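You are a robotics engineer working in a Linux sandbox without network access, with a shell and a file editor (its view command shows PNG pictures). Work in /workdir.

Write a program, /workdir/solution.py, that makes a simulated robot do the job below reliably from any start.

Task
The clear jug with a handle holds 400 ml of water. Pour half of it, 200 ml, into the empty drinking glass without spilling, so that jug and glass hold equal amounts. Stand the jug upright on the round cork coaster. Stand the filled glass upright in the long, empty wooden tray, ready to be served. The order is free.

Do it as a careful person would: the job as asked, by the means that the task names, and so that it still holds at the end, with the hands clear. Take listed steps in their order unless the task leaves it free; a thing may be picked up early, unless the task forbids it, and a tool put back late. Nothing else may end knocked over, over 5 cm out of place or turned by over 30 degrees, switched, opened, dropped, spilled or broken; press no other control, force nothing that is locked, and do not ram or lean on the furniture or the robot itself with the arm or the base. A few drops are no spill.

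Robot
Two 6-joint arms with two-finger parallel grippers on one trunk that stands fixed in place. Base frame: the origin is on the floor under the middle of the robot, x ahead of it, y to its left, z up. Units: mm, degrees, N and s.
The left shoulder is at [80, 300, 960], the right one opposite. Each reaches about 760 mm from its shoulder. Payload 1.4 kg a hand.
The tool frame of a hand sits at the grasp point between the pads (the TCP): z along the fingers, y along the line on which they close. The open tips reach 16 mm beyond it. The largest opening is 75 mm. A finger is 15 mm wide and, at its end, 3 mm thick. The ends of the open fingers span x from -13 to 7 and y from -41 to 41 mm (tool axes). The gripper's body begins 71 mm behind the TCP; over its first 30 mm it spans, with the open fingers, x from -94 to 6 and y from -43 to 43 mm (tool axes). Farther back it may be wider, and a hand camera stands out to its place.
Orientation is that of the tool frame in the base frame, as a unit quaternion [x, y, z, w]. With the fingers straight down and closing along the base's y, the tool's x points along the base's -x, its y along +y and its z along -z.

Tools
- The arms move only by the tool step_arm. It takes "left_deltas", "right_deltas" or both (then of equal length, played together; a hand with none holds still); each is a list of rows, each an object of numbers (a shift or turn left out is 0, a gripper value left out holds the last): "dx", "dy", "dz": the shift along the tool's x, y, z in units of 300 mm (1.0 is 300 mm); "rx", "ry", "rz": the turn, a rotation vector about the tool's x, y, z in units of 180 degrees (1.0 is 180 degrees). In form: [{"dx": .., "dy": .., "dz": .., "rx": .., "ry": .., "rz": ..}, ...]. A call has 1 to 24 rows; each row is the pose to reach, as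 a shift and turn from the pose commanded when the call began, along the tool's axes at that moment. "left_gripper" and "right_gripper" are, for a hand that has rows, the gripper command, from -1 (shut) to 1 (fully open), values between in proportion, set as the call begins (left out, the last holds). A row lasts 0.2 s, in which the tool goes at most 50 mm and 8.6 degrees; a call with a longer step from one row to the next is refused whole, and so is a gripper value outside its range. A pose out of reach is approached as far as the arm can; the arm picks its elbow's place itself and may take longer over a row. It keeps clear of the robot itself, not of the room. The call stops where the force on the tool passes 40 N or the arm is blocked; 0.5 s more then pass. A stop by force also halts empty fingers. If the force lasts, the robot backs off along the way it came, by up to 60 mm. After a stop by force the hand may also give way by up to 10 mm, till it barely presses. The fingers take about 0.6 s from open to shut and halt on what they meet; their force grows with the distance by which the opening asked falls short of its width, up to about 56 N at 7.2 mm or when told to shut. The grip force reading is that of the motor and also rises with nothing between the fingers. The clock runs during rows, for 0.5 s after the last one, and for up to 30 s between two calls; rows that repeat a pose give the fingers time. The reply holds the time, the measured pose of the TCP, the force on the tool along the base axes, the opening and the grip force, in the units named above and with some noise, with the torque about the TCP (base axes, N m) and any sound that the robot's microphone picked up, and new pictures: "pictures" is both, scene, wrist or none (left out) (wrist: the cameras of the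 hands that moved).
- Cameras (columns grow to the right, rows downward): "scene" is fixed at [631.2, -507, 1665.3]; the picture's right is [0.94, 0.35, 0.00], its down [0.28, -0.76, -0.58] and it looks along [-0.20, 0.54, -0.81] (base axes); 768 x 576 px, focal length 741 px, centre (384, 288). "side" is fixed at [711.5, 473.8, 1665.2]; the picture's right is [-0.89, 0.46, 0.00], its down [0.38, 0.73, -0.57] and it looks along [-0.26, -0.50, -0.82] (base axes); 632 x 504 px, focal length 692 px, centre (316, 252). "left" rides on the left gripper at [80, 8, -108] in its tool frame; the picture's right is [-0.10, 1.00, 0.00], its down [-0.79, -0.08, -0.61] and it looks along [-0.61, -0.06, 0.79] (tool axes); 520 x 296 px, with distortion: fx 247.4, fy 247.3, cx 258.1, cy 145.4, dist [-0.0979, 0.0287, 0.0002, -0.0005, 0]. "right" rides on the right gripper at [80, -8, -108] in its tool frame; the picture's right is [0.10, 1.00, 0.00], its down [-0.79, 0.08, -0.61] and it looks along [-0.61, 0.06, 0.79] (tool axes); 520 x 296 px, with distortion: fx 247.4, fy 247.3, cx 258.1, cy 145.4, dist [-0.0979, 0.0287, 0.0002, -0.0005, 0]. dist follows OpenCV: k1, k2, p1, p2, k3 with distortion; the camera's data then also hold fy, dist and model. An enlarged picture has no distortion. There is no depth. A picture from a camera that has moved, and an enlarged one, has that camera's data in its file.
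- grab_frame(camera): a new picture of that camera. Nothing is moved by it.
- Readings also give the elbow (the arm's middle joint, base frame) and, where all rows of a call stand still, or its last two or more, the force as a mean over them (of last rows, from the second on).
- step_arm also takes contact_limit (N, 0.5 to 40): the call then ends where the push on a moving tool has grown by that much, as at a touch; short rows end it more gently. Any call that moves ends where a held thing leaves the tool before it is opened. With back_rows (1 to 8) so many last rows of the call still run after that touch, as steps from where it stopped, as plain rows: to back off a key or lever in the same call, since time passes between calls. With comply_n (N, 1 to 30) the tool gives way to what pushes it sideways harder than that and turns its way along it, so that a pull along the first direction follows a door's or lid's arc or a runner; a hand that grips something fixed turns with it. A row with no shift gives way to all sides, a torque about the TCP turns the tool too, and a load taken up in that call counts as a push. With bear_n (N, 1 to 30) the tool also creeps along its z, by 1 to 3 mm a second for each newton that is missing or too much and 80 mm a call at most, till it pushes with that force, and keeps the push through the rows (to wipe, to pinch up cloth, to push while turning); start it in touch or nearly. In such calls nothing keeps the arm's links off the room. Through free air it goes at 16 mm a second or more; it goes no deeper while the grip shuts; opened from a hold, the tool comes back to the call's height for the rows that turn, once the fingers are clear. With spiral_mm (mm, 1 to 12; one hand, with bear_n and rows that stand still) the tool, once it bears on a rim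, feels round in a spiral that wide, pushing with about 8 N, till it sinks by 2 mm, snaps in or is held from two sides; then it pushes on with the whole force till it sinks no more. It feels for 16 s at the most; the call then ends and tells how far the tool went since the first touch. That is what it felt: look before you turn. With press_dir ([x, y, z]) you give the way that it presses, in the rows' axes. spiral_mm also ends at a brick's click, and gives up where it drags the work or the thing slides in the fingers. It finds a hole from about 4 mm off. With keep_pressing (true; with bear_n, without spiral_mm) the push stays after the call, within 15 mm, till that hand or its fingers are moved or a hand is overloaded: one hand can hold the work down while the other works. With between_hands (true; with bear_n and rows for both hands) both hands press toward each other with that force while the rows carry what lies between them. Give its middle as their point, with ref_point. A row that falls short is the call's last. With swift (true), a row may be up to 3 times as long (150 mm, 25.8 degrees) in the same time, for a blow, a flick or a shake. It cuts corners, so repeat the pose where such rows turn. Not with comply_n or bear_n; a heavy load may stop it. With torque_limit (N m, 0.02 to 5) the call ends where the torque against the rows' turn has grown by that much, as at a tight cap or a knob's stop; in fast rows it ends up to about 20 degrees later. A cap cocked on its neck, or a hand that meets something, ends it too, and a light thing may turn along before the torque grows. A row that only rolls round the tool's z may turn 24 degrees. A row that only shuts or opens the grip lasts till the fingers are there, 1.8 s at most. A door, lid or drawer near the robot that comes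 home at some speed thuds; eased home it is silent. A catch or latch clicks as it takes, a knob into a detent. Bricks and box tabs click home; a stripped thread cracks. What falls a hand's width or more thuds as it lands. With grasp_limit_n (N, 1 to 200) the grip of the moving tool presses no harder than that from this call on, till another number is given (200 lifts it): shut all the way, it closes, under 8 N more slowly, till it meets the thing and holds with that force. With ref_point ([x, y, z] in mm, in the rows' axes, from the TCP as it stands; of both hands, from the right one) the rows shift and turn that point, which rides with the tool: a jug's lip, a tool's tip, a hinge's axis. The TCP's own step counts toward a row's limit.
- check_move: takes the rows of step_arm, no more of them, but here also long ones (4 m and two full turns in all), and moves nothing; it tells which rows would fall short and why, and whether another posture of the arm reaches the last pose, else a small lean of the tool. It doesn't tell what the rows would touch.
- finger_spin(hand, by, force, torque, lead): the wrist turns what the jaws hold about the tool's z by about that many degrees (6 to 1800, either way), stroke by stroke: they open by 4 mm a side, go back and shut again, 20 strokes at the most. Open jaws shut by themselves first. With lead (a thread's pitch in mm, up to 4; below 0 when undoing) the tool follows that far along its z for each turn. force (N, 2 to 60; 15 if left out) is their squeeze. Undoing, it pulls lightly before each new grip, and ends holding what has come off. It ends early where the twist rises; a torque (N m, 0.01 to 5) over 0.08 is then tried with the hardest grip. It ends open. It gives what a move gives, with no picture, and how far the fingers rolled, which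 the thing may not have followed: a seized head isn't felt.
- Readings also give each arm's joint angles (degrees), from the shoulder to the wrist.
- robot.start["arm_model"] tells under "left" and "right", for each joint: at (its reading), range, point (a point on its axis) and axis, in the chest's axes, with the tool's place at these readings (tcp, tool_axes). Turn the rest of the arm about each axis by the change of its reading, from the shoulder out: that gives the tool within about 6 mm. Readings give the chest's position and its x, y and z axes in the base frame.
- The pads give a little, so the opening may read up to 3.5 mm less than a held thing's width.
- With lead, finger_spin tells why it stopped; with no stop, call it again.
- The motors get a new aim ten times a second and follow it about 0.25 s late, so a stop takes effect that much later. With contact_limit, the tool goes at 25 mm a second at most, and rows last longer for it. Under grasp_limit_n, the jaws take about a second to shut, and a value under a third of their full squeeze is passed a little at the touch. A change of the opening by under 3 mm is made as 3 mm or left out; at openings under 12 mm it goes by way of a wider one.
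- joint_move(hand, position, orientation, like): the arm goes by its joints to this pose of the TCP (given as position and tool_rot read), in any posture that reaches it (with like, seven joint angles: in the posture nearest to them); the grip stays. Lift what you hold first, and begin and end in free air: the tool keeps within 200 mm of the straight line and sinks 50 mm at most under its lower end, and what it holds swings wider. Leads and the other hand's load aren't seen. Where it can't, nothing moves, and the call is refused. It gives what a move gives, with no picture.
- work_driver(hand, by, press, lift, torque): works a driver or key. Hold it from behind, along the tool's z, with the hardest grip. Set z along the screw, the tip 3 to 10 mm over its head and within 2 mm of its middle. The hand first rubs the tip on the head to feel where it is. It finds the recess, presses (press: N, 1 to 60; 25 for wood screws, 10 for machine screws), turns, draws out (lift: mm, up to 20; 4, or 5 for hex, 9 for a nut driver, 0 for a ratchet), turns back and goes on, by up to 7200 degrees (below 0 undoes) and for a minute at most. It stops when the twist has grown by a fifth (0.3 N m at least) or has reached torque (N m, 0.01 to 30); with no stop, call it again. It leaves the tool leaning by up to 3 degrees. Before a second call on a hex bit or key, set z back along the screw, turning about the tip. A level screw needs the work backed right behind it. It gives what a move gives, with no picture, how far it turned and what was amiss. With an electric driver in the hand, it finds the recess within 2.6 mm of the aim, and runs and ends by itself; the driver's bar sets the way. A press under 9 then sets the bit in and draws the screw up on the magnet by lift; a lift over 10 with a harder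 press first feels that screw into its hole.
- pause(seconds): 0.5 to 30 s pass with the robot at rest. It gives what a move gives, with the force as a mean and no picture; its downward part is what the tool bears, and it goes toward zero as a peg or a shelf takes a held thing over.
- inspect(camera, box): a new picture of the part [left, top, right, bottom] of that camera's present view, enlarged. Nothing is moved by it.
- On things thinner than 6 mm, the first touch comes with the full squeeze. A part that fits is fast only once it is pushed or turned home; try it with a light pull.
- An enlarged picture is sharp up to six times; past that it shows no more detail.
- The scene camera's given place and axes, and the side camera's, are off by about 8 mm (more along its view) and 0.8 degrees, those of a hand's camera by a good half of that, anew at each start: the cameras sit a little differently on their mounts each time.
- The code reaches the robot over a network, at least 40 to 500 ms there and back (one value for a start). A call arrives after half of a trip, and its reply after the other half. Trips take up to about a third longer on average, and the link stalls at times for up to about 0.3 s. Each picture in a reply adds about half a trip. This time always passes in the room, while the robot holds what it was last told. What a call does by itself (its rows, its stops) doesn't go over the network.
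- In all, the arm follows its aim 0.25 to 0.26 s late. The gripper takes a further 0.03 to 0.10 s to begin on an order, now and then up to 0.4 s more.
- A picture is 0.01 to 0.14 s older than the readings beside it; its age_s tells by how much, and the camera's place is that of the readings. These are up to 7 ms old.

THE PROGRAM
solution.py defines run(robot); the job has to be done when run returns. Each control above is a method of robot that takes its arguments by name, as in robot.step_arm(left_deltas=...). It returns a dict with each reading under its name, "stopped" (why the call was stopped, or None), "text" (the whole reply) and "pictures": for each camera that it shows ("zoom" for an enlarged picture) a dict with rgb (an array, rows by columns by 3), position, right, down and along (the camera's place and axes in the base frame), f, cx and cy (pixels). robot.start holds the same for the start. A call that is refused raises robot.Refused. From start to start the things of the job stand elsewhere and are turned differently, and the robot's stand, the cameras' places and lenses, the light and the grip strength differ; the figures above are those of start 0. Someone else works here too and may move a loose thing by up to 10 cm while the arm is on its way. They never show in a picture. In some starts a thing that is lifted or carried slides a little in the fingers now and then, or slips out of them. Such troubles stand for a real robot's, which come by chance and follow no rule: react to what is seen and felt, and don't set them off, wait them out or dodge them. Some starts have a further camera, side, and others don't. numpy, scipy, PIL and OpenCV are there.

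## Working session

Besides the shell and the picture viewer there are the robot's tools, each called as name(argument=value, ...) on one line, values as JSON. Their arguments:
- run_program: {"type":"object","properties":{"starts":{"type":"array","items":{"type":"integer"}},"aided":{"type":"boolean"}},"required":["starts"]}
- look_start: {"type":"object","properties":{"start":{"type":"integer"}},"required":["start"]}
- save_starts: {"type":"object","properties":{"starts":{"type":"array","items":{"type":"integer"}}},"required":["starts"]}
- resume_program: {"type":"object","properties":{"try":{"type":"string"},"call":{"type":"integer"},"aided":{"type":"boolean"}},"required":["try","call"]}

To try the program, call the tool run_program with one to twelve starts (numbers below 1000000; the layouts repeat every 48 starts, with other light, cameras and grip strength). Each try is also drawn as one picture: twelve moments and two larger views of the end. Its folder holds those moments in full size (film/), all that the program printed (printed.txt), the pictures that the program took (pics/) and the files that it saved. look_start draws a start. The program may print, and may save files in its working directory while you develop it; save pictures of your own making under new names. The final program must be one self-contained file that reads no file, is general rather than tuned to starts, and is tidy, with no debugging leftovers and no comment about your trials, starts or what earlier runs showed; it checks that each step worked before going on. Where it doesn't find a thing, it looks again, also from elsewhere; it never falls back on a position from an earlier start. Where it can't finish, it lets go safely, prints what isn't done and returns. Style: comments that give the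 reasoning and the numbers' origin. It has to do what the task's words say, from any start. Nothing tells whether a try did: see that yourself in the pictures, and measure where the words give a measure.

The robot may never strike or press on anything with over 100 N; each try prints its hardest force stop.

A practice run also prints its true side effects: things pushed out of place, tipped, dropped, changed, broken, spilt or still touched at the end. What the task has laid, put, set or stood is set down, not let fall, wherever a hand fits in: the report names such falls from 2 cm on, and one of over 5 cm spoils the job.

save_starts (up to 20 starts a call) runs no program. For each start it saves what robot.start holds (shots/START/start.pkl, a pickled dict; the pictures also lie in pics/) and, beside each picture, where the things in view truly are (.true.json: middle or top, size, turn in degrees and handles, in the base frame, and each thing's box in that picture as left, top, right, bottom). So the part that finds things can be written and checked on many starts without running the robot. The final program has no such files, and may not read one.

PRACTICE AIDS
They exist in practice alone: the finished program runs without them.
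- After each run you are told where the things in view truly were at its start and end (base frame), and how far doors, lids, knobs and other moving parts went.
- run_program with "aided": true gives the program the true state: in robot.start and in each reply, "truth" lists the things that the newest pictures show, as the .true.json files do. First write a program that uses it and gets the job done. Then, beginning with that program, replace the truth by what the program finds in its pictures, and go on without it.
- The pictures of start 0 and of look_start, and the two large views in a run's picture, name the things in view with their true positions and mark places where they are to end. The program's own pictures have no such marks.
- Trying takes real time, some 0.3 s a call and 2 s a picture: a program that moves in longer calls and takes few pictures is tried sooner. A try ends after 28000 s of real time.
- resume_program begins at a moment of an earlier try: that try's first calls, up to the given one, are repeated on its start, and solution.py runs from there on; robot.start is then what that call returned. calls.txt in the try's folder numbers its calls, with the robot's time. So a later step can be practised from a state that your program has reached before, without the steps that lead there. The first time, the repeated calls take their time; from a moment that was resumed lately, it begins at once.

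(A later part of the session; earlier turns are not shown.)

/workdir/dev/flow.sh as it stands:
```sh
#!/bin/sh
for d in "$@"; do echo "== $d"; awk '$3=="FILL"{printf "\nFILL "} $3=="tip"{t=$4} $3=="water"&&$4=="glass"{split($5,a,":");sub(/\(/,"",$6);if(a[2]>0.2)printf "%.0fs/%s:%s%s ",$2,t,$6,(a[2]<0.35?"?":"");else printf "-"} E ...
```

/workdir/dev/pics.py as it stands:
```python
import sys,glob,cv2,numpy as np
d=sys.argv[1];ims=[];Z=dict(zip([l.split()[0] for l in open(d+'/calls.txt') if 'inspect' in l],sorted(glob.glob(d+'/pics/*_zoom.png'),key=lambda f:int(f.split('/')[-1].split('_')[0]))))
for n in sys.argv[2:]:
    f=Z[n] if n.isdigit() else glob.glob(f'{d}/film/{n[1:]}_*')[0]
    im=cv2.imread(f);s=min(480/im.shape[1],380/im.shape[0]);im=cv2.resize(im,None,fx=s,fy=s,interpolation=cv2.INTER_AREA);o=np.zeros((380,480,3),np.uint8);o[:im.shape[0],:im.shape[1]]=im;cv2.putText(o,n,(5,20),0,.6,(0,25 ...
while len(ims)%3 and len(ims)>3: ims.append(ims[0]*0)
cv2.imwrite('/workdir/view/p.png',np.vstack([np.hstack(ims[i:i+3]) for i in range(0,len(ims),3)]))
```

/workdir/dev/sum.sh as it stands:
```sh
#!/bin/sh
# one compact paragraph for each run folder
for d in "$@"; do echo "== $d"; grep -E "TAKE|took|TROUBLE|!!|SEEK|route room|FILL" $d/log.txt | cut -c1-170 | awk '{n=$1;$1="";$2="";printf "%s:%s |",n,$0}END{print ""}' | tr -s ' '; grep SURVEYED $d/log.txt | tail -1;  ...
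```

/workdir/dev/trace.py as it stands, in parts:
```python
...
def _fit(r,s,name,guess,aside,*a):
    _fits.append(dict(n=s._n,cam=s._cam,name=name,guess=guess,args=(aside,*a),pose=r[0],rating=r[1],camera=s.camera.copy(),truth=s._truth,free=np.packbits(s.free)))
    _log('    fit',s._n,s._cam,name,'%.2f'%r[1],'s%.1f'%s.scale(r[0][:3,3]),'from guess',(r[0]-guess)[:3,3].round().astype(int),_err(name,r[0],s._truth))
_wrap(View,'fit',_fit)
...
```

run_program(starts=[2,9,10,12], aided=true)

```text
start 2: the program ran to its end; ended at 292 s after 272 calls; force stops 0; side effects: none; picture: runs/036_start2/film.png
truly, at the start (base frame, mm): water jug middle [540.0, -184.0, 834.0], turned 28.0 degrees; tumbler middle [433.0, 23.0, 796.0], turned 120.0 degrees; coaster top [360.0, -156.0, 756.0], turned 60.0 degrees; string tray top [700.0, 49.0, 754.0], turned 109.0 degrees; practice notebook middle [470.0, 300.0, 758.0], turned -84.0 degrees; pencil middle [440.0, 415.0, 756.0], turned 7.0 degrees; coaster middle [360.0, -156.0, 753.0], turned 60.0 degrees; mahogany ukulele middle [477.0, 720.0, 789.0], turned -26.0 degrees; computer mouse middle [730.0, 245.0, 771.0], turned -80.0 degrees; desk pad middle [594.0, 604.0, 751.0], turned -90.0 degrees; desk lamp arm middle [677.0, 305.0, 1181.0], turned to 0.1 degrees (shut -25.0, open 30.0); string tray middle [700.0, 49.0, 770.0], turned 109.0 degrees; keyboard middle [755.0, 515.0, 765.0], turned -86.0 degrees
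truly, at the end (base frame, mm): water jug middle [390.0, -160.0, 840.0], turned -22.0 degrees; tumbler middle [693.0, 48.0, 800.0], turned 150.0 degrees; coaster top [362.0, -155.0, 756.0], turned 61.0 degrees; string tray top [700.0, 49.0, 754.0], turned 109.0 degrees; mahogany ukulele middle [477.0, 720.0, 789.0], turned -26.0 degrees; pencil middle [440.0, 415.0, 756.0], turned 7.0 degrees; mahogany ukulele c string middle [476.0, 729.0, 818.0], slid to 0.0 (shut 0.0, open 3.0); mahogany ukulele e string middle [486.0, 724.0, 818.0], slid to 0.0 (shut 0.0, open 3.0); practice notebook middle [470.0, 300.0, 758.0], turned -84.0 degrees; felt pick middle [351.0, 821.0, 754.0], turned -90.0 degrees; desk pad middle [594.0, 604.0, 751.0], turned -90.0 degrees
truly, parts that move: desk lamp arm turns from -25 (shut) to 30 (open) degrees: 0.1 at the start, 0.1 to 0.1 on the way, 0.1 at the end; mahogany ukulele c string slides from 0 (shut) to 3 (open) mm: 0 at the start, 0 to 0 on the way, 0 at the end; mahogany ukulele e string slides from 0 (shut) to 3 (open) mm: 0 at the start, 0 to 0 on the way, 0 at the end; desk lamp button slides from 0 (shut) to 3 (open) mm: -0 at the start, -0 to -0 on the way, -0 at the end
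Done: the glass holds 204 ml.

start 9: the program ran to its end; ended at 411 s after 403 calls; force stops 0; side effects: none; picture: runs/036_start9/film.png
truly, at the start (base frame, mm): water jug middle [486.0, -180.0, 834.0], turned -64.0 degrees; tumbler middle [296.0, 102.0, 796.0], turned 106.0 degrees; coaster top [318.0, -136.0, 756.0], turned 47.0 degrees; string tray top [672.0, -34.0, 754.0], turned 105.0 degrees; practice notebook middle [420.0, 350.0, 758.0], turned -84.0 degrees; pencil middle [390.0, 465.0, 756.0], turned 7.0 degrees; coaster middle [318.0, -136.0, 753.0], turned 47.0 degrees; computer mouse middle [680.0, 295.0, 771.0], turned -80.0 degrees; desk lamp arm middle [627.0, 355.0, 1181.0], turned to 0.1 degrees (shut -25.0, open 30.0); mahogany ukulele middle [427.0, 770.0, 789.0], turned -26.0 degrees; string tray middle [672.0, -34.0, 770.0], turned 105.0 degrees; desk pad middle [544.0, 654.0, 751.0], turned -90.0 degrees; keyboard middle [705.0, 565.0, 765.0], turned -86.0 degrees
truly, at the end (base frame, mm): water jug middle [345.0, -143.0, 840.0], turned -36.0 degrees; tumbler middle [676.0, -31.0, 800.0], turned 35.0 degrees; coaster top [331.0, -129.0, 756.0], turned 49.0 degrees; string tray top [672.0, -34.0, 754.0], turned 105.0 degrees; mahogany ukulele middle [427.0, 770.0, 789.0], turned -26.0 degrees; pencil middle [390.0, 465.0, 756.0], turned 7.0 degrees; mahogany ukulele g string middle [416.0, 784.0, 818.0], slid to 0.0 (shut 0.0, open 3.0); mahogany ukulele c string middle [426.0, 779.0, 818.0], slid to 0.0 (shut 0.0, open 3.0); mahogany ukulele e string middle [436.0, 774.0, 818.0], slid to 0.0 (shut 0.0, open 3.0); mahogany ukulele a string middle [446.0, 769.0, 818.0], slid to 0.0 (shut 0.0, open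 3.0); felt pick middle [301.0, 871.0, 754.0], turned -90.0 degrees; thick old black string middle [377.0, 828.0, 753.0]; practice notebook middle [420.0, 350.0, 758.0], turned -84.0 degrees
truly, parts that move: desk lamp arm turns from -25 (shut) to 30 (open) degrees: 0.1 at the start, 0.1 to 0.1 on the way, 0.1 at the end; mahogany ukulele g string slides from 0 (shut) to 3 (open) mm: 0 at the start, 0 to 0 on the way, 0 at the end; mahogany ukulele c string slides from 0 (shut) to 3 (open) mm: 0 at the start, 0 to 0 on the way, 0 at the end; mahogany ukulele e string slides from 0 (shut) to 3 (open) mm: 0 at the start, 0 to 0 on the way, 0 at the end; mahogany ukulele a string slides from 0 (shut) to 3 (open) mm: 0 at the start, 0 to 0 on the way, 0 at the end; desk lamp button slides from 0 (shut) to 3 (open) mm: -0 at the start, -0 to -0 on the way, -0 at the end; top desk drawer unit drawer slides from 0 (shut) to 455 (open) mm: 0 at the start, 0 to 0 on the way, 0 at the end
Done: the glass holds 201 ml.

start 10: the program ran to its end; ended at 670 s after 503 calls; force stops 0; side effects: none; picture: runs/036_start10/film.png
truly, at the start (base frame, mm): water jug middle [560.0, -16.0, 834.0], turned 78.0 degrees; tumbler middle [399.0, 128.0, 796.0], turned -131.0 degrees; coaster top [434.0, -113.0, 756.0], turned -1.0 degrees; string tray top [771.0, 129.0, 754.0], turned -92.0 degrees; coaster middle [434.0, -113.0, 753.0], turned -1.0 degrees; practice notebook middle [520.0, 450.0, 758.0], turned -84.0 degrees; pencil middle [490.0, 565.0, 756.0], turned 7.0 degrees; computer mouse middle [780.0, 395.0, 771.0], turned -80.0 degrees; string tray middle [771.0, 129.0, 770.0], turned -92.0 degrees
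truly, at the end (base frame, mm): water jug middle [430.0, -122.0, 840.0], turned -108.0 degrees; tumbler middle [714.0, 45.0, 800.0], turned -41.0 degrees; coaster top [435.0, -112.0, 756.0], turned -1.0 degrees; string tray top [727.0, 116.0, 754.0], turned -102.0 degrees; pencil middle [490.0, 565.0, 756.0], turned 7.0 degrees; practice notebook middle [520.0, 450.0, 758.0], turned -84.0 degrees; mahogany ukulele middle [527.0, 870.0, 789.0], turned -26.0 degrees
truly, parts that move: desk lamp arm turns from -25 (shut) to 30 (open) degrees: 0.1 at the start, 0.1 to 0.1 on the way, 0.1 at the end; desk lamp button slides from 0 (shut) to 3 (open) mm: -0 at the start, -0 to -0 on the way, -0 at the end
Trouble: the glass is not before the hand.
Trouble: the glass is not before the hand.
Trouble: the glass is not before the hand.
Trouble: the fingers missed the glass.
Done: the glass holds 195 ml.

start 12: the program ran to its end; ended at 343 s after 348 calls; force stops 0; side effects: none; picture: runs/036_start12/film.png
truly, at the start (base frame, mm): water jug middle [507.0, -300.0, 834.0], turned -9.0 degrees; tumbler middle [361.0, -77.0, 796.0], turned 2.0 degrees; coaster top [347.0, -228.0, 756.0], turned -38.0 degrees; string tray top [691.0, 0.0, 754.0], turned -1.0 degrees; practice notebook middle [420.0, 250.0, 758.0], turned -84.0 degrees; pencil middle [390.0, 365.0, 756.0], turned 7.0 degrees; mahogany ukulele middle [427.0, 670.0, 789.0], turned -26.0 degrees; computer mouse middle [680.0, 195.0, 771.0], turned -80.0 degrees; desk pad middle [544.0, 554.0, 751.0], turned -90.0 degrees; keyboard middle [705.0, 465.0, 765.0], turned -86.0 degrees; desk lamp arm middle [627.0, 255.0, 1181.0], turned to 0.1 degrees (shut -25.0, open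 30.0); coaster middle [347.0, -228.0, 753.0], turned -38.0 degrees; string tray middle [691.0, 0.0, 770.0], turned -1.0 degrees
truly, at the end (base frame, mm): water jug middle [362.0, -241.0, 840.0], turned -47.0 degrees; tumbler middle [671.0, 4.0, 800.0], turned 66.0 degrees; coaster top [349.0, -227.0, 756.0], turned -37.0 degrees; string tray top [691.0, 0.0, 754.0], turned -1.0 degrees; mahogany ukulele middle [427.0, 670.0, 789.0], turned -26.0 degrees; pencil middle [390.0, 365.0, 756.0], turned 7.0 degrees; coaster middle [349.0, -227.0, 753.0], turned -37.0 degrees; desk pad middle [544.0, 554.0, 751.0], turned -90.0 degrees; green-dot string sleeve middle [484.0, 744.0, 752.0], its own corners [[472.0, 811.0, 752.0], [415.0, 730.0, 752.0], [497.0, 677.0, 752.0], [553.0, 756.0, 752.0]], 100% lying open; practice notebook middle [420.0, 250.0, 758.0], turned -84.0 degrees; opened string packet middle [416.0, 836.0, 755.0], turned -52.0 degrees; red-dot string sleeve middle [490.0, 797.0, 752.0], its own corners [[484.0, 849.0, 752.0], [437.0, 784.0, 752.0], [497.0, 744.0, 752.0], [543.0, 811.0, 752.0]], 100% lying open
truly, parts that move: desk lamp arm turns from -25 (shut) to 30 (open) degrees: 0.1 at the start, 0.1 to 0.1 on the way, 0.1 at the end; mahogany ukulele g string slides from 0 (shut) to 3 (open) mm: 0 at the start, 0 to 0 on the way, 0 at the end; mahogany ukulele c string slides from 0 (shut) to 3 (open) mm: 0 at the start, 0 to 0 on the way, 0 at the end; mahogany ukulele e string slides from 0 (shut) to 3 (open) mm: 0 at the start, 0 to 0 on the way, 0 at the end; mahogany ukulele a string slides from 0 (shut) to 3 (open) mm: 0 at the start, 0 to 0 on the way, 0 at the end; desk lamp button slides from 0 (shut) to 3 (open) mm: -0 at the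 start, -0 to -0 on the way, -0 at the end; top desk drawer unit drawer slides from 0 (shut) to 455 (open) mm: 0 at the start, 0 to 0 on the way, 0 at the end
Trouble: the right arm stopped: stopped in row 8 (right hand): the held thing left the tool; the commanded pose is now the measured one.
Done: the glass holds 196 ml.
```

```bash
cd /workdir; dev/sum.sh runs/036_*; dev/flow.sh runs/036_*; for s in 2 9 10 12; do echo == $s; grep -E "LOWER|WITHDRAW|relaxed|SURVEYED|WIDE|STRAYED" -B0 runs/036_start$s/log.txt | cut -c1-110; done
```

```text
== runs/036_start10
21: SEEK |41: TAKE jug right pitch 45 |55: took 6.2 |108: TAKE jug right handle |123: took 15.5 |149: FILL |263: TAKE glass left pitch 20 |267: TROUBLE the glass is not before the hand |282: TAKE glass left pitch 20 |286: TROUBLE the glass is not before the hand |303: TAKE jug right pitch 45 |320: took 8.5 |359: TAKE glass left pitch 20 |363: TROUBLE the glass is not before the hand |377: TAKE glass left pitch 20 |393: TROUBLE the fingers missed the glass |412: TAKE glass left pitch 20 |427: took 7.5 |
503 661.6 SURVEYED off goal 11 0 fills [385. 420.] poured 195
== runs/036_start12
23: TAKE jug right pitch 52 |38: took 5.8 |43: !! STOP row 8 (right hand): the held thing left the tool |45: TROUBLE the right arm stopped: stopped in row 8 (right hand): the he |59: TAKE jug right pitch 52 |71: took 6.3 |110: TAKE jug right handle |123: took 15.5 |143: FILL |273: TAKE glass right pitch 35 |293: took 7.0 |
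348 338.3 SURVEYED off goal 2 0 fills [397. 395. 411.] poured 196
== runs/036_start2
24: TAKE jug right pitch 52 |33: took 4.6 |68: TAKE jug right handle |83: took 15.4 |104: FILL |225: TAKE glass left pitch 26 |235: took 7.8 |
272 286.5 SURVEYED off goal 12 0 fills [391. 404.] poured 204
== runs/036_start9
25: TAKE jug right handle |45: took 15.4 |80: FILL |220: TAKE jug right pitch 45 |235: took 7.1 |272: TAKE jug right pitch 45 |288: took 7.1 |330: TAKE glass right pitch 30 |344: took 6.9 |
403 404.7 SURVEYED off goal 9 0 fills [394.] poured 201
== runs/036_start10

FILL --------226s/65.5:25 229s/66.6:45 231s/67.7:63 234s/68.8:81 236s/69.9:100 238s/71.0:122 241s/72.1:139 243s/73.1:154 246s/73.9:169 248s/74.5:186 251s/74.6:191 253s/74.9:201 258s/66.9:195 
== runs/036_start12

FILL -------185s/64.4:9 187s/65.5:26 188s/66.6:43 190s/67.7:54 191s/68.8:68 193s/69.9:88 194s/71.0:106 196s/72.1:125 197s/73.2:143 199s/73.8:167 200s/73.8:180 202s/73.8:184 203s/74.2:183? 205s/74.8:193 206s/74.8:195 208s/75.0:204 213s/67.0:196 
== runs/036_start2

FILL --------151s/65.5:16 153s/66.6:30 154s/67.7:53 156s/68.8:69 158s/69.9:92 160s/71.0:114 161s/72.1:128 163s/73.2:148 164s/73.8:157 166s/74.6:173 168s/74.8:184? 170s/75.0:194 171s/75.0:198 173s/75.2:199 174s/75.4:202? 179s/67.4:204 
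== runs/036_start9

FILL -------104s/64.4:9 106s/65.5:26 107s/66.6:52 109s/67.7:63 110s/68.8:87 112s/69.9:97 114s/71.0:121 115s/72.0:134 117s/73.0:144 118s/74.0:167 120s/74.0:187 122s/74.0:185 123s/74.6:191? 125s/74.8:199 130s/66.8:201 
== 2
 18  10.9 SURVEYED off goal 168 236 fills [] poured 0
--
 49  55.2 LOWER
 50  60.3 WITHDRAW above aim 12 [ 368. -151.  760.]
 51  62.3   relaxed [-0.  0. -1.]
--
 63  71.8 SURVEYED off goal 8 234 fills [391.] poured 0
--
209 203.1 LOWER
210 208.4 WITHDRAW above aim 7 [ 366. -152.  762.]
211 209.8   relaxed [ 0. -1. -0.]
--
221 221.1 SURVEYED off goal 12 235 fills [391. 404.] poured 204
--
259 266.6 LOWER
260 273.4 WITHDRAW above aim 8 [693.  43. 754.]
261 275.4   relaxed [-0.  0. -1.]
--
272 286.5 SURVEYED off goal 12 0 fills [391. 404.] poured 204
== 9
 19  14.1 SURVEYED off goal 162 332 fills [] poured 0
--
197 165.3 LOWER
--
198 171.2 WITHDRAW above aim 26 [ 323. -123.  777.]
199 172.6   relaxed [-0. -0.  1.]
--
213 186.1 SURVEYED off goal 29 331 fills [394.] poured 201
--
249 229.1 LOWER
--
250 234.0 WITHDRAW above aim 17 [ 338. -120.  765.]
251 235.8   relaxed [ 0.  0. -0.]
--
267 248.2 SURVEYED off goal 26 331 fills [394.] poured 201
--
304 293.9 LOWER
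--
305 299.6 WITHDRAW above aim 14 [ 326. -121.  762.]
306 301.4   relaxed [0. 0. 0.]
--
322 314.1 SURVEYED off goal 9 330 fills [394.] poured 201
--
355 360.6 WIDE scene
--
355 360.6 WIDE side
--
355 360.6 WIDE right
--
384 382.4 LOWER
385 388.4 WITHDRAW above aim 9 [674. -20. 755.]
386 390.1   relaxed [-1.  1. -1.]
--
403 404.7 SURVEYED off goal 9 0 fills [394.] poured 201
== 10
 31  38.0 SURVEYED off goal 149 349 fills [] poured 0
--
 87 103.2 LOWER
 88 111.3 WITHDRAW above aim 12 [ 437. -114.  759.]
 89 113.1   relaxed [-1.  1. -1.]
--
102 123.7 SURVEYED off goal 7 351 fills [385.] poured 0
--
241 279.5 LOWER
242 289.9 WITHDRAW above aim 9 [ 440. -114.  761.]
243 292.4   relaxed [-0. -0. -1.]
--
256 303.4 SURVEYED off goal 7 353 fills [385. 420.] poured 195
--
267 330.4 WITHDRAW above aim -1 [400. 126. 797.]
--
276 337.8 SURVEYED off goal 9 351 fills [385. 420.] poured 195
--
286 360.6 WITHDRAW above aim -2 [398. 123. 795.]
--
295 368.0 SURVEYED off goal 11 351 fills [385. 420.] poured 195
--
337 422.2 LOWER
338 430.1 WITHDRAW above aim 8 [ 439. -112.  756.]
339 432.1   relaxed [-1.  1. -1.]
--
353 447.2 SURVEYED off goal 9 349 fills [385. 420.] poured 195
--
363 471.1 WITHDRAW above aim -1 [398. 121. 797.]
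--
372 478.5 SURVEYED off goal 8 349 fills [385. 420.] poured 195
--
393 515.5 WITHDRAW above aim 34 [439. 100. 776.]
394 518.9   relaxed [ 1. -1.  2.]
--
405 529.6 SURVEYED off goal 11 350 fills [385. 420.] poured 195
--
454 601.1 WIDE scene
--
454 601.1 WIDE side
--
454 601.1 WIDE left
--
462 612.1 WIDE scene
--
462 612.1 WIDE side
--
462 612.1 WIDE left
--
488 639.2 LOWER
489 647.3 WITHDRAW above aim 10 [715.  19. 757.]
490 649.5   relaxed [-2. -2. -1.]
--
503 661.6 SURVEYED off goal 11 0 fills [385. 420.] poured 195
== 12
 18  11.2 SURVEYED off goal 160 254 fills [] poured 0
--
 45  50.9 WITHDRAW above aim -0 [ 471. -257.  828.]
 46  52.0   relaxed [-0.  0.  0.]
--
 56  60.3 SURVEYED off goal 120 252 fills [397.] poured 0
--
 89 101.2 LOWER
--
 90 105.6 WITHDRAW above aim 14 [ 350. -224.  763.]
 91 107.8   relaxed [-0. -0. -0.]
--
105 115.8 SURVEYED off goal 4 251 fills [397. 395.] poured 0
--
252 236.2 LOWER
253 241.4 WITHDRAW above aim 8 [ 344. -230.  758.]
254 242.6   relaxed [ 0. -0.  0.]
--
267 253.6 SURVEYED off goal 2 251 fills [397. 395. 411.] poured 196
--
335 320.2 LOWER
336 325.8 WITHDRAW above aim 10 [664.  14. 756.]
337 327.8   relaxed [-1. -1. -3.]
--
348 338.3 SURVEYED off goal 2 0 fills [397. 395. 411.] poured 196
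```

View /workdir/runs/036_start10/film.png

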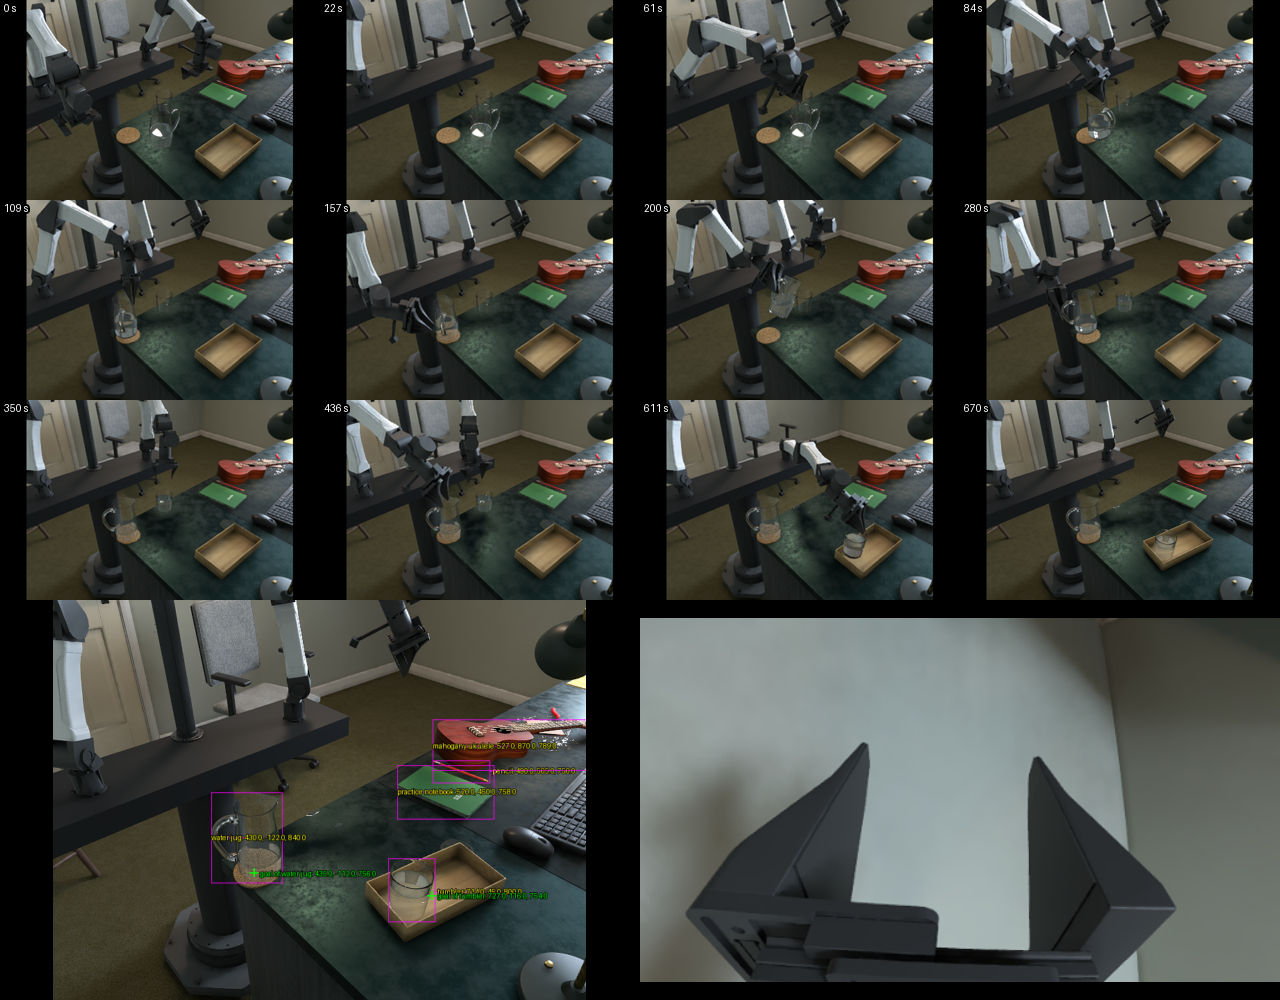

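```bash
cd /workdir; awk '$1>=256 && $1<=503' runs/036_start10/log.txt | grep -v -E "fit [0-9]+ (scene|side) (coaster|tray|jug)" | awk '!($3=="fit" && ($5=="scene"||$5=="side") && substr($8,2)+0<1.0)' | sed 's/coaster/c/;s/tray/t/;s/still/s/g;s/from guess/d/' | tr -s ' ' | cut -c1-140 | awk '$1<300||$1>355'
```

```text
256 303.4 fit 256 side glass 0.40 s2.8 d [-1 -2 -1] err [10 2 3] tilt 1/0
256 303.4 track c None [ 432 -116] 0 t s [783 128] 2 jug s [ 439 -118] 2 glass s [404 133] 2 off [ 15 -12 4] [ 6 -1 -2]
256 303.4 SURVEYED off goal 7 353 fills [385. 420.] poured 195
257 319.4 mount left [-2. -2.7 13.3] 0.92
258 319.4 fit 258 left glass 0.57 s1.5 d [ 8 -19 19] err [ 9 -12 19] tilt 6/0
258 319.4 locate glass 0.57 [ -5 -14 8] err [ 0 -9 8] tilt 0/0
263 319.4 track c None [ 432 -116] 0 t s [783 128] 2 jug s [ 439 -118] 2 glass s [404 133] 2 off [ 15 -12 4] [ 6 -1 -2]
263 319.4 TAKE glass left pitch 20
267 330.4 fit 267 left glass 0.16 s2.6 d [ 5 -5 -5] err [ 7 -10 -5] tilt 4/0
267 330.4 locate glass 0.16 [ 3 -14 -2] err [ 5 -16 -2] tilt 0/0
267 330.4 TROUBLE the glass is not before the hand
267 330.4 CLEAR
267 330.4 WITHDRAW above aim -1 [400. 126. 797.]
275 337.8 fit 275 scene glass 0.36 s3.3 d [ 2 -3 3] err [ 8 -7 5] tilt 1/0
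276 337.8 fit 276 side glass 0.39 s2.8 d [-1 -1 -2] err [ 7 -5 3] tilt 1/0
276 337.8 track c None [ 432 -116] 0 t s [779 121] 2 jug s [ 436 -124] 2 glass s [402 126] 2 off [ 10 -17 1] [ 3 -7 -2]
276 337.8 SURVEYED off goal 9 351 fills [385. 420.] poured 195
277 350.4 mount left [-2. -2.7 13.3] 0.92
278 350.4 fit 278 left glass 0.57 s1.5 d [ 10 -13 19] err [ 8 -13 19] tilt 6/0
278 350.4 locate glass 0.57 [-3 -7 8] err [ 0 -9 8] tilt 0/0
282 350.4 track c None [ 432 -116] 0 t s [779 121] 2 jug s [ 436 -124] 2 glass s [402 126] 2 off [ 10 -17 1] [ 3 -7 -2]
282 350.4 TAKE glass left pitch 20
286 360.6 fit 286 left glass 0.16 s2.4 d [-7 7 -4] err [-4 3 -4] tilt 3/0
286 360.6 locate glass 0.16 [-1 13 -2] err [ 0 8 -2] tilt 0/0
286 360.6 TROUBLE the glass is not before the hand
286 360.6 CLEAR
286 360.6 WITHDRAW above aim -2 [398. 123. 795.]
294 368.0 fit 294 scene glass 0.36 s3.3 d [ 2 -3 3] err [ 6 -10 3] tilt 1/0
295 368.0 fit 295 side glass 0.39 s2.8 d [-1 -1 -2] err [ 5 -8 3] tilt 1/0
295 368.0 track c None [ 432 -116] 0 t s [777 117] 2 jug s [ 435 -127] 2 glass s [400 122] 2 off [ 8 -19 0] [ 1 -11 -2]
295 368.0 SURVEYED off goal 11 351 fills [385. 420.] poured 195
296 380.1 mount left [-2. -2.7 13.3] 0.92
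297 380.1 fit 297 left glass 0.54 s1.5 d [ 7 -18 19] err [ 4 -21 19] tilt 6/0
297 380.1 locate glass 0.54 [ -6 -11 9] err [ -5 -17 9] tilt 0/0
359 461.5 track c None [ 432 -116] 0 t s [774 119] 2 jug s [ 440 -112] 2 glass s [399 124] 2 off [ 3 -14 -3] [ -2 -11 -3]
359 461.5 TAKE glass left pitch 20
363 471.1 fit 363 left glass 0.16 s2.6 d [ 9 -1 -4] err [ 8 -11 -4] tilt 5/0
363 471.1 locate glass 0.16 [ 5 -11 -1] err [ 6 -18 -1] tilt 0/0
363 471.1 TROUBLE the glass is not before the hand
363 471.1 CLEAR
363 471.1 WITHDRAW above aim -1 [398. 121. 797.]
370 478.5 fit 370 scene glass 0.39 s3.4 d [ 1 -2 2] err [ 3 -9 2] tilt 1/0
371 478.5 fit 371 side glass 0.39 s2.8 d [ 0 -1 -1] err [ 2 -11 1] tilt 1/0
372 478.5 fit 372 side glass 0.15 s2.5 d [2 2 0] err [404 -31 1] tilt 0/0
372 478.5 track c None [ 432 -116] 0 t s [775 116] 2 jug s [ 441 -115] 2 glass s [399 121] 2 off [ 4 -18 -2] [ -1 -13 -3]
372 478.5 SURVEYED off goal 8 349 fills [385. 420.] poured 195
373 490.7 mount left [-2. -2.7 13.3] 0.92
374 490.7 fit 374 left glass 0.58 s1.5 d [ 12 -10 20] err [ 8 -14 19] tilt 6/0
374 490.7 locate glass 0.58 [ 0 -2 9] err [ 0 -9 9] tilt 0/0
377 490.7 track c None [ 432 -116] 0 t s [775 116] 2 jug s [ 441 -115] 2 glass s [399 121] 2 off [ 4 -18 -2] [ -1 -13 -3]
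377 490.7 TAKE glass left pitch 20
381 499.9 fit 381 left glass 0.21 s2.4 d [15 -7 -8] err [ 11 -14 -8] tilt 5/0
381 499.9 locate glass 0.21 [ 3 -5 -8] err [ 3 -13 -8] tilt 0/0
384 503.5 fit 384 left glass 0.27 s2.6 d [ 20 -15 1] err [ 19 -28 -7] tilt 5/0
384 503.5 locate glass 0.27 [ 9 -14 2] err [ 12 -27 -6] tilt 0/0
387 506.8 fit 387 left glass 0.25 s2.9 d [ 2 6 -2] err [ 7 -15 -9] tilt 4/0
387 506.8 locate glass 0.25 [-7 4 0] err [ 0 -16 -7] tilt 0/0
390 506.8 track c None [ 432 -116] 0 t s [775 115] 2 jug s [ 440 -116] 2 glass s [399 120] 2 off [ 5 -19 -2] [ -1 -14 -2]
391 512.5 off aim left [17. -6. 42.] aim [-16. 61. 141. -62. -23. 10.] order [-16. 61. 141. -63. -22. 10.]
392 514.1 off aim left [19. -7. 38.] aim [-16. 61. 141. -62. -23. 10.] order [-16. 59. 142. -55. -22. 11.]
393 515.5 TROUBLE the fingers missed the glass
393 515.5 CLEAR
393 515.5 WITHDRAW above aim 34 [439. 100. 776.]
394 518.9 relaxed [ 1. -1. 2.]
403 529.6 fit 403 scene glass 0.36 s3.3 d [ 1 -1 1] err [ 5 -16 3] tilt 1/0
404 529.6 fit 404 side glass 0.36 s2.8 d [3 3 1] err [ 6 -16 3] tilt 1/0
405 529.6 fit 405 side glass 0.11 s2.8 d [ 0 0 -1] err [-139 -123 -2] tilt 1/0
405 529.6 track c None [ 432 -116] 0 t s [777 110] 2 jug s [ 442 -121] 2 glass s [401 115] 2 off [ 7 -25 -1] [ 1 -19 -2]
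405 529.6 SURVEYED off goal 11 350 fills [385. 420.] poured 195
406 541.4 mount left [-2. -2.7 13.3] 0.92
407 541.4 fit 407 left glass 0.57 s1.5 d [ 4 -9 18] err [ 8 -15 18] tilt 6/0
407 541.4 locate glass 0.57 [-8 -3 9] err [ 0 -12 9] tilt 0/0
412 541.4 fit 412 scene glass 0.39 s3.3 d [ 2 -2 3] err [ 7 -17 4] tilt 1/0
412 541.4 track c None [ 432 -116] 0 t s [777 110] 2 jug s [ 442 -121] 2 glass s [401 115] 2 off [ 7 -25 -1] [ 1 -19 -2]
412 541.4 TAKE glass left pitch 20
416 552.6 fit 416 left glass 0.21 s2.5 d [10 -6 -9] err [ 10 -15 -9] tilt 5/0
416 552.6 locate glass 0.21 [-2 -3 -8] err [ 2 -14 -8] tilt 0/0
419 556.3 fit 419 left glass 0.26 s2.8 d [ 8 -4 0] err [ 7 -17 -8] tilt 5/0
419 556.3 locate glass 0.26 [-3 -3 2] err [ -1 -17 -6] tilt 0/0
423 556.3 fit 423 scene glass 0.42 s3.4 d [ 2 -2 3] err [ 3 -19 4] tilt 1/0
423 556.3 track c None [ 432 -116] 0 t s [773 109] 2 jug s [ 439 -123] 2 glass s [397 114] 2 off [ 3 -26 -1] [ -3 -20 -2]
424 563.3 off aim left [ 7. -6. 26.] aim [-16. 61. 143. -65. -22. 9.] order [-17. 61. 143. -65. -21. 9.]
425 564.9 off aim left [ 8. -8. 25.] aim [-16. 61. 143. -65. -22. 9.] order [-16. 59. 143. -61. -21. 11.]
427 575.5 off aim left [ -6. 9. -29.] aim [-16. 83. 142. -42. -22. 9.] order [-16. 82. 141. -40. -20. 11.]
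427 575.5 took 7.5
427 575.5 DELIVER
428 576.8 off aim left [ -6. 9. -29.] aim [-16. 83. 142. -42. -22. 9.] order [-16. 82. 141. -40. -21. 11.]
430 576.8 fit 429 scene glass 0.44 s2.8 d [ 16 -9 -21] err [ 4 -23 7] tilt 6/5
430 576.8 fit 430 side glass 0.24 s2.3 d [ 19 -1 -19] err [ 6 -15 9] tilt 7/5
434 576.8 track c None [ 432 -116] 0 t s [772 106] 2 jug s [ 437 -125] 2 off [ 2 -29 -1] [ -4 -26 -2]
434 576.8 review True foot [397. 115. 760.] tilt 6 slid [-3. -0. -0.]
434 576.8 landing room 4 [768. 34. 754.] lift 62 lean 0
435 584.5 off aim left [ -5. 5. -15.] aim [-27. 74. 122. -31. -1. 2.] order [-28. 74. 121. -34. -0. 1.]
438 585.9 fit 437 scene glass 0.42 s2.7 d [ -2 5 -10] err [ 3 -23 5] tilt 7/6
438 585.9 fit 438 side glass 0.43 s2.4 d [ 0 8 -7] err [ 4 -19 8] tilt 6/6
441 585.9 track c None [ 432 -116] 0 t s [772 106] 2 jug s [ 437 -125] 2 off [ 2 -29 -1] [ -4 -26 -2]
441 585.9 review True foot [481. 45. 796.] tilt 6 slid [-4. 2. -0.]
445 593.3 fit 444 scene glass 0.43 s2.7 d [-2 0 -5] err [ 0 -23 1] tilt 4/4
445 593.3 fit 445 side glass 0.50 s2.4 d [1 3 0] err [ 2 -20 7] tilt 5/4
449 593.3 track c None [ 432 -116] 0 t s [772 106] 2 jug s [ 437 -125] 2 off [ 2 -29 -1] [ -4 -26 -2]
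449 593.3 review True foot [571. -2. 808.] tilt 5 slid [-5. 3. -0.]
453 601.1 fit 452 scene glass 0.40 s2.6 d [-2 -1 -4] err [ 0 -23 1] tilt 2/2
453 601.1 fit 453 side glass 0.39 s2.3 d [1 3 3] err [ 2 -19 8] tilt 2/2
454 601.1 fit 452 scene glass 0.27 s2.6 d [ 0 10 -6] err [-13 -5 12] tilt 26/2
454 601.1 fit 452 scene glass 0.26 s2.6 d [ 4 -5 -4] err [-11 -8 15] tilt 26/2
454 601.1 fit 452 scene glass 0.24 s2.5 d [-2 9 -1] err [-30 14 16] tilt 47/2
454 601.1 fit 452 scene glass 0.14 s2.8 d [ 2 -4 2] err [ -1 -26 38] tilt 18/2
454 601.1 WIDE scene
454 601.1 fit 453 side glass 0.36 s2.3 d [ -1 -3 -10] err [ 3 -17 11] tilt 2/2
454 601.1 fit 453 side glass 0.32 s2.3 d [ 2 -3 -8] err [ 5 -14 14] tilt 1/2
454 601.1 fit 453 side glass 0.23 s2.4 d [-9 6 -1] err [-27 -8 64] tilt 43/2
454 601.1 fit 453 side glass 0.37 s2.3 d [ 2 -1 -8] err [ 3 -17 11] tilt 2/2
454 601.1 WIDE side
454 601.1 fit 454 left glass 0.37 s1.4 d [-1 0 3] err [ 26 -29 46] tilt 3/2
454 601.1 fit 454 left glass 0.36 s1.4 d [ 10 -12 7] err [ 26 -29 46] tilt 3/2
454 601.1 fit 454 left glass 0.28 s1.6 d [ 1 -2 0] err [ 0 -9 32] tilt 6/2
454 601.1 fit 454 left glass 0.25 s1.3 d [6 5 2] err [26 -8 56] tilt 27/2
454 601.1 WIDE left
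454 601.1 fit 452 scene glass 0.40 s2.6 d [-2 -1 -4] err [ 0 -23 1] tilt 2/2
454 601.1 fit 453 side glass 0.39 s2.3 d [1 3 3] err [ 2 -19 8] tilt 2/2
454 601.1 fit 454 left glass 0.32 s1.4 d [14 7 2] err [ 9 -11 6] tilt 9/2
454 601.1 fit 452 scene glass 0.28 s2.6 d [-2 3 -3] err [-16 -2 9] tilt 26/2
454 601.1 fit 453 side glass 0.13 s2.3 d [ 12 -12 -1] err [ -5 -13 13] tilt 18/2
454 601.1 fit 454 left glass 0.15 s1.9 d [13 -7 12] err [-2 -7 27] tilt 19/2
454 601.1 fit 452 scene glass 0.39 s2.6 d [ -3 -7 -10] err [ 1 -24 1] tilt 2/2
454 601.1 fit 453 side glass 0.39 s2.3 d [-1 -1 -2] err [ 2 -19 8] tilt 3/2
454 601.1 fit 454 left glass 0.31 s1.4 d [11 2 -4] err [ 8 -12 6] tilt 9/2
454 601.1 fit 452 scene glass 0.27 s2.7 d [-21 -3 -19] err [ 11 -38 26] tilt 10/2
454 601.1 fit 453 side glass 0.12 s2.4 d [ 1 -7 6] err [ 22 -32 51] tilt 10/2
454 601.1 fit 454 left glass 0.43 s1.4 d [0 0 0] err [ 26 -29 46] tilt 2/2
457 601.1 track c None [ 432 -116] 0 t s [772 106] 2 jug s [ 437 -125] 2 off [ 2 -29 -1] [ -4 -26 -2]
457 601.1 review True foot [666. 0. 809.] tilt 2 slid [-6. 4. -0.]
458 610.7 off aim left [ 3. -3. 14.] aim [-23. 16. 13. 25. 29. -18.] order [-23. 18. 11. 21. 29. -20.]
459 612.1 off aim left [11. -5. 72.] aim [-23. 16. 13. 25. 29. -18.] order [-23. 17. 11. 22. 30. -20.]
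461 612.1 fit 460 scene glass 0.05 s2.7 d [16 11 1] err [ 62 -26 116] tilt 12/1
461 612.1 fit 461 side glass 0.09 s2.2 d [16 -2 -1] err [ 64 -36 114] tilt 11/1
462 612.1 fit 460 scene glass 0.14 s2.8 d [0 1 2] err [ 36 -28 157] tilt 52/1
462 612.1 fit 460 scene glass 0.16 s2.8 d [-1 -7 2] err [ 24 -44 148] tilt 30/1
462 612.1 fit 460 scene glass 0.15 s2.8 d [ 2 -8 1] err [ 23 -47 141] tilt 41/1
462 612.1 fit 460 scene glass 0.15 s2.7 d [-1 -2 3] err [ 22 -42 147] tilt 29/1
462 612.1 WIDE scene
462 612.1 fit 461 side glass 0.23 s2.2 d [-2 1 2] err [ 22 -27 148] tilt 39/1
462 612.1 fit 461 side glass 0.16 s2.2 d [-4 1 -1] err [ -5 -23 134] tilt 38/1
462 612.1 fit 461 side glass 0.14 s2.3 d [ 1 3 -2] err [ 10 -8 159] tilt 39/1
462 612.1 fit 461 side glass 0.12 s2.2 d [ 1 1 -2] err [ 38 -29 158] tilt 38/1
462 612.1 WIDE side
462 612.1 fit 462 left glass 0.21 s1.2 d [-5 5 -2] err [ 52 -6 156] tilt 15/1
462 612.1 fit 462 left glass 0.25 s1.1 d [-6 -2 -6] err [ 65 -9 158] tilt 24/1
462 612.1 fit 462 left glass 0.24 s1.1 d [-4 3 2] err [ 59 -4 159] tilt 24/1
462 612.1 fit 462 left glass 0.21 s1.2 d [6 5 1] err [ 51 -6 152] tilt 23/1
462 612.1 WIDE left
462 612.1 fit 460 scene glass 0.05 s2.7 d [16 11 1] err [ 62 -26 116] tilt 12/1
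462 612.1 fit 461 side glass 0.09 s2.2 d [16 -2 -1] err [ 64 -36 114] tilt 11/1
462 612.1 fit 462 left glass 0.18 s1.5 d [-15 18 -21] err [ 34 -21 95] tilt 7/1
462 612.1 fit 460 scene glass 0.16 s2.8 d [ 1 -1 1] err [ 24 -45 149] tilt 29/1
462 612.1 fit 461 side glass 0.10 s2.2 d [5 5 0] err [ 30 -35 146] tilt 35/1
462 612.1 fit 462 left glass 0.07 s1.5 d [ 9 17 8] err [ 29 -26 157] tilt 26/1
462 612.1 fit 460 scene glass 0.14 s2.8 d [ 3 -22 -6] err [ 23 -46 141] tilt 42/1
462 612.1 fit 461 side glass 0.23 s2.2 d [0 1 1] err [ 22 -26 149] tilt 39/1
462 612.1 fit 462 left glass 0.11 s1.5 d [ 3 4 -17] err [ 31 -26 131] tilt 38/1
462 612.1 fit 460 scene glass 0.08 s2.8 d [-16 -16 -7] err [ 55 -22 153] tilt 18/1
462 612.1 fit 461 side glass 0.07 s2.4 d [ 3 19 -14] err [ 71 10 146] tilt 21/1
462 612.1 fit 462 left glass 0.26 s1.1 d [0 0 0] err [ 66 -9 159] tilt 24/1
469 612.1 track c None [ 432 -116] 0 t None [772 106] 2 jug s [ 437 -125] 2 off [ 2 -29 -1] [ -4 -26 -2]
469 612.1 review True foot [798. 21. 893.] tilt 10 slid [-6. 4. -0.]
469 612.1 landing room 10 [396. 111. 750.] lift 62 lean 0
470 626.6 off aim left [-28. 15. -69.] aim [-32. 40. 58. 8. 43. -26.] order [-32. 40. 60. 9. 45. -27.]
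473 628.4 fit 472 scene glass 0.43 s2.6 d [-3 5 -5] err [ 1 -23 0] tilt 3/4
473 628.4 fit 473 side glass 0.42 s2.3 d [-1 7 1] err [ 2 -21 7] tilt 3/4
480 628.4 track c None [ 432 -116] 0 t moved [726 93] 1 jug s [ 437 -125] 2 off [ 2 -29 -1] [ -5 -26 -2]
480 628.4 review False foot [675. 6. 817.] tilt 3 slid [-7. 7. -0.]
480 628.4 landing room 16 [710. 22. 754.] lift 62 lean 0
484 639.2 fit 483 scene glass 0.44 s2.6 d [-1 -2 3] err [ 1 -24 0] tilt 2/2
484 639.2 fit 484 side glass 0.40 s2.3 d [-1 1 10] err [ 1 -21 7] tilt 2/2
488 639.2 track c None [ 432 -116] 0 t s [726 93] 1 jug s [ 437 -125] 2 off [ 2 -29 -1] [ -5 -26 -2]
488 639.2 review True foot [709. 21. 818.] tilt 2 slid [-6. 9. 0.]
488 639.2 LOWER
489 647.3 WITHDRAW above aim 10 [715. 19. 757.]
490 649.5 relaxed [-2. -2. -1.]
493 654.8 CLEAR
494 660.4 off aim left [11. 12. 9.] aim [ 50. 107. 100. 62. 0. 0.] order [ 50. 105. 97. 64. 1. -1.]
500 661.6 fit 500 scene glass 0.47 s3.0 d [ 0 0 -3] err [ 2 -24 1] tilt 0/0
501 661.6 fit 501 side glass 0.37 s2.7 d [2 4 7] err [ 0 -24 -1] tilt 1/0
502 661.6 fit 502 side glass 0.15 s2.6 d [-1 0 1] err [37 28 -4] tilt 0/0
503 661.6 fit 503 side glass 0.11 s2.8 d [-1 0 -1] err [-465 -50 -6] tilt 1/0
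503 661.6 track c None [ 432 -116] 0 t s [727 94] 2 jug s [ 437 -125] 2 glass s [715 22] 2 off [ 2 -29 -1] [ -4 -25 -2]
503 661.6 SURVEYED off goal 11 0 fills [385. 420.] poured 195
503 661.6 CLEAR
```

```bash
cd /workdir; python dev/pics.py runs/036_start10 381 387 419 452 460 461 462 454 472; sed -n '455,463p' runs/036_start10/calls.txt | cut -c1-200; awk '$1<31' runs/036_start10/log.txt | grep -E "coaster|mount" | cut -c1-150 | head -20
```

```text
455 606.2 s inspect
456 607.1 s inspect
457 607.7 s inspect
458 610.7 s step_arm
459 612.1 s step_arm
460 612.4 s inspect
461 612.8 s inspect
462 614.0 s inspect
463 617.7 s inspect
  7  11.9     fit 7 scene coaster 1.21 s0.7 from guess [ 4 -1  5] 
  7  11.9     fit 7 scene coaster 0.28 s0.7 from guess [ 0  0 -1] 
  7  11.9     fit 7 scene coaster 0.26 s0.7 from guess [0 0 2] 
  7  11.9     fit 7 scene coaster 0.21 s0.6 from guess [2 1 1] 
  7  11.9     fit 7 scene coaster 0.25 s0.5 from guess [-1  0 -2] 
  8  11.9     fit 8 scene coaster 0.50 s4.5 from guess [0 0 0] 
  9  11.9     fit 9 side coaster 0.59 s0.5 from guess [3 2 2] 
  9  11.9     fit 9 side coaster 0.31 s0.7 from guess [-2  0  0] 
  9  11.9     fit 9 side coaster 0.23 s0.6 from guess [-2  1 -2] 
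  9  11.9     fit 9 side coaster 0.22 s0.6 from guess [-1  2  1] 
  9  11.9     fit 9 side coaster 0.23 s0.6 from guess [-1 -3  0] 
 10  11.9     fit 10 side coaster 0.19 s4.1 from guess [-1 -4 -1] 
 21  11.9   track coaster None  0 tray moved [770 136] 2 jug moved [552 -27] 2 glass moved [394 136] 1 off [0 0 0] [-4  9  0]
 23  29.3   mount right [-5.3  3.   1.8] 0.67
 24  29.3     fit 24 scene coaster 1.20 s0.7 from guess [ 4 -2  5] err [0 6 5] tilt 1/0
 24  29.3     fit 24 scene coaster 0.29 s0.7 from guess [ 0  0 -1] err [336 198  -1] tilt 0/0
 24  29.3     fit 24 scene coaster 0.31 s0.7 from guess [4 0 1] err [350 168   1] tilt 0/0
 24  29.3     fit 24 scene coaster 0.25 s0.5 from guess [-1  0 -2] err [-145  348   -2] tilt 0/0
 24  29.3     fit 24 scene coaster 0.22 s0.6 from guess [2 2 1] err [343 315   1] tilt 0/0
 25  29.3     fit 25 scene coaster 0.49 s4.5 from guess [-1  0 -1] err [-1  7  5] tilt 0/0
```

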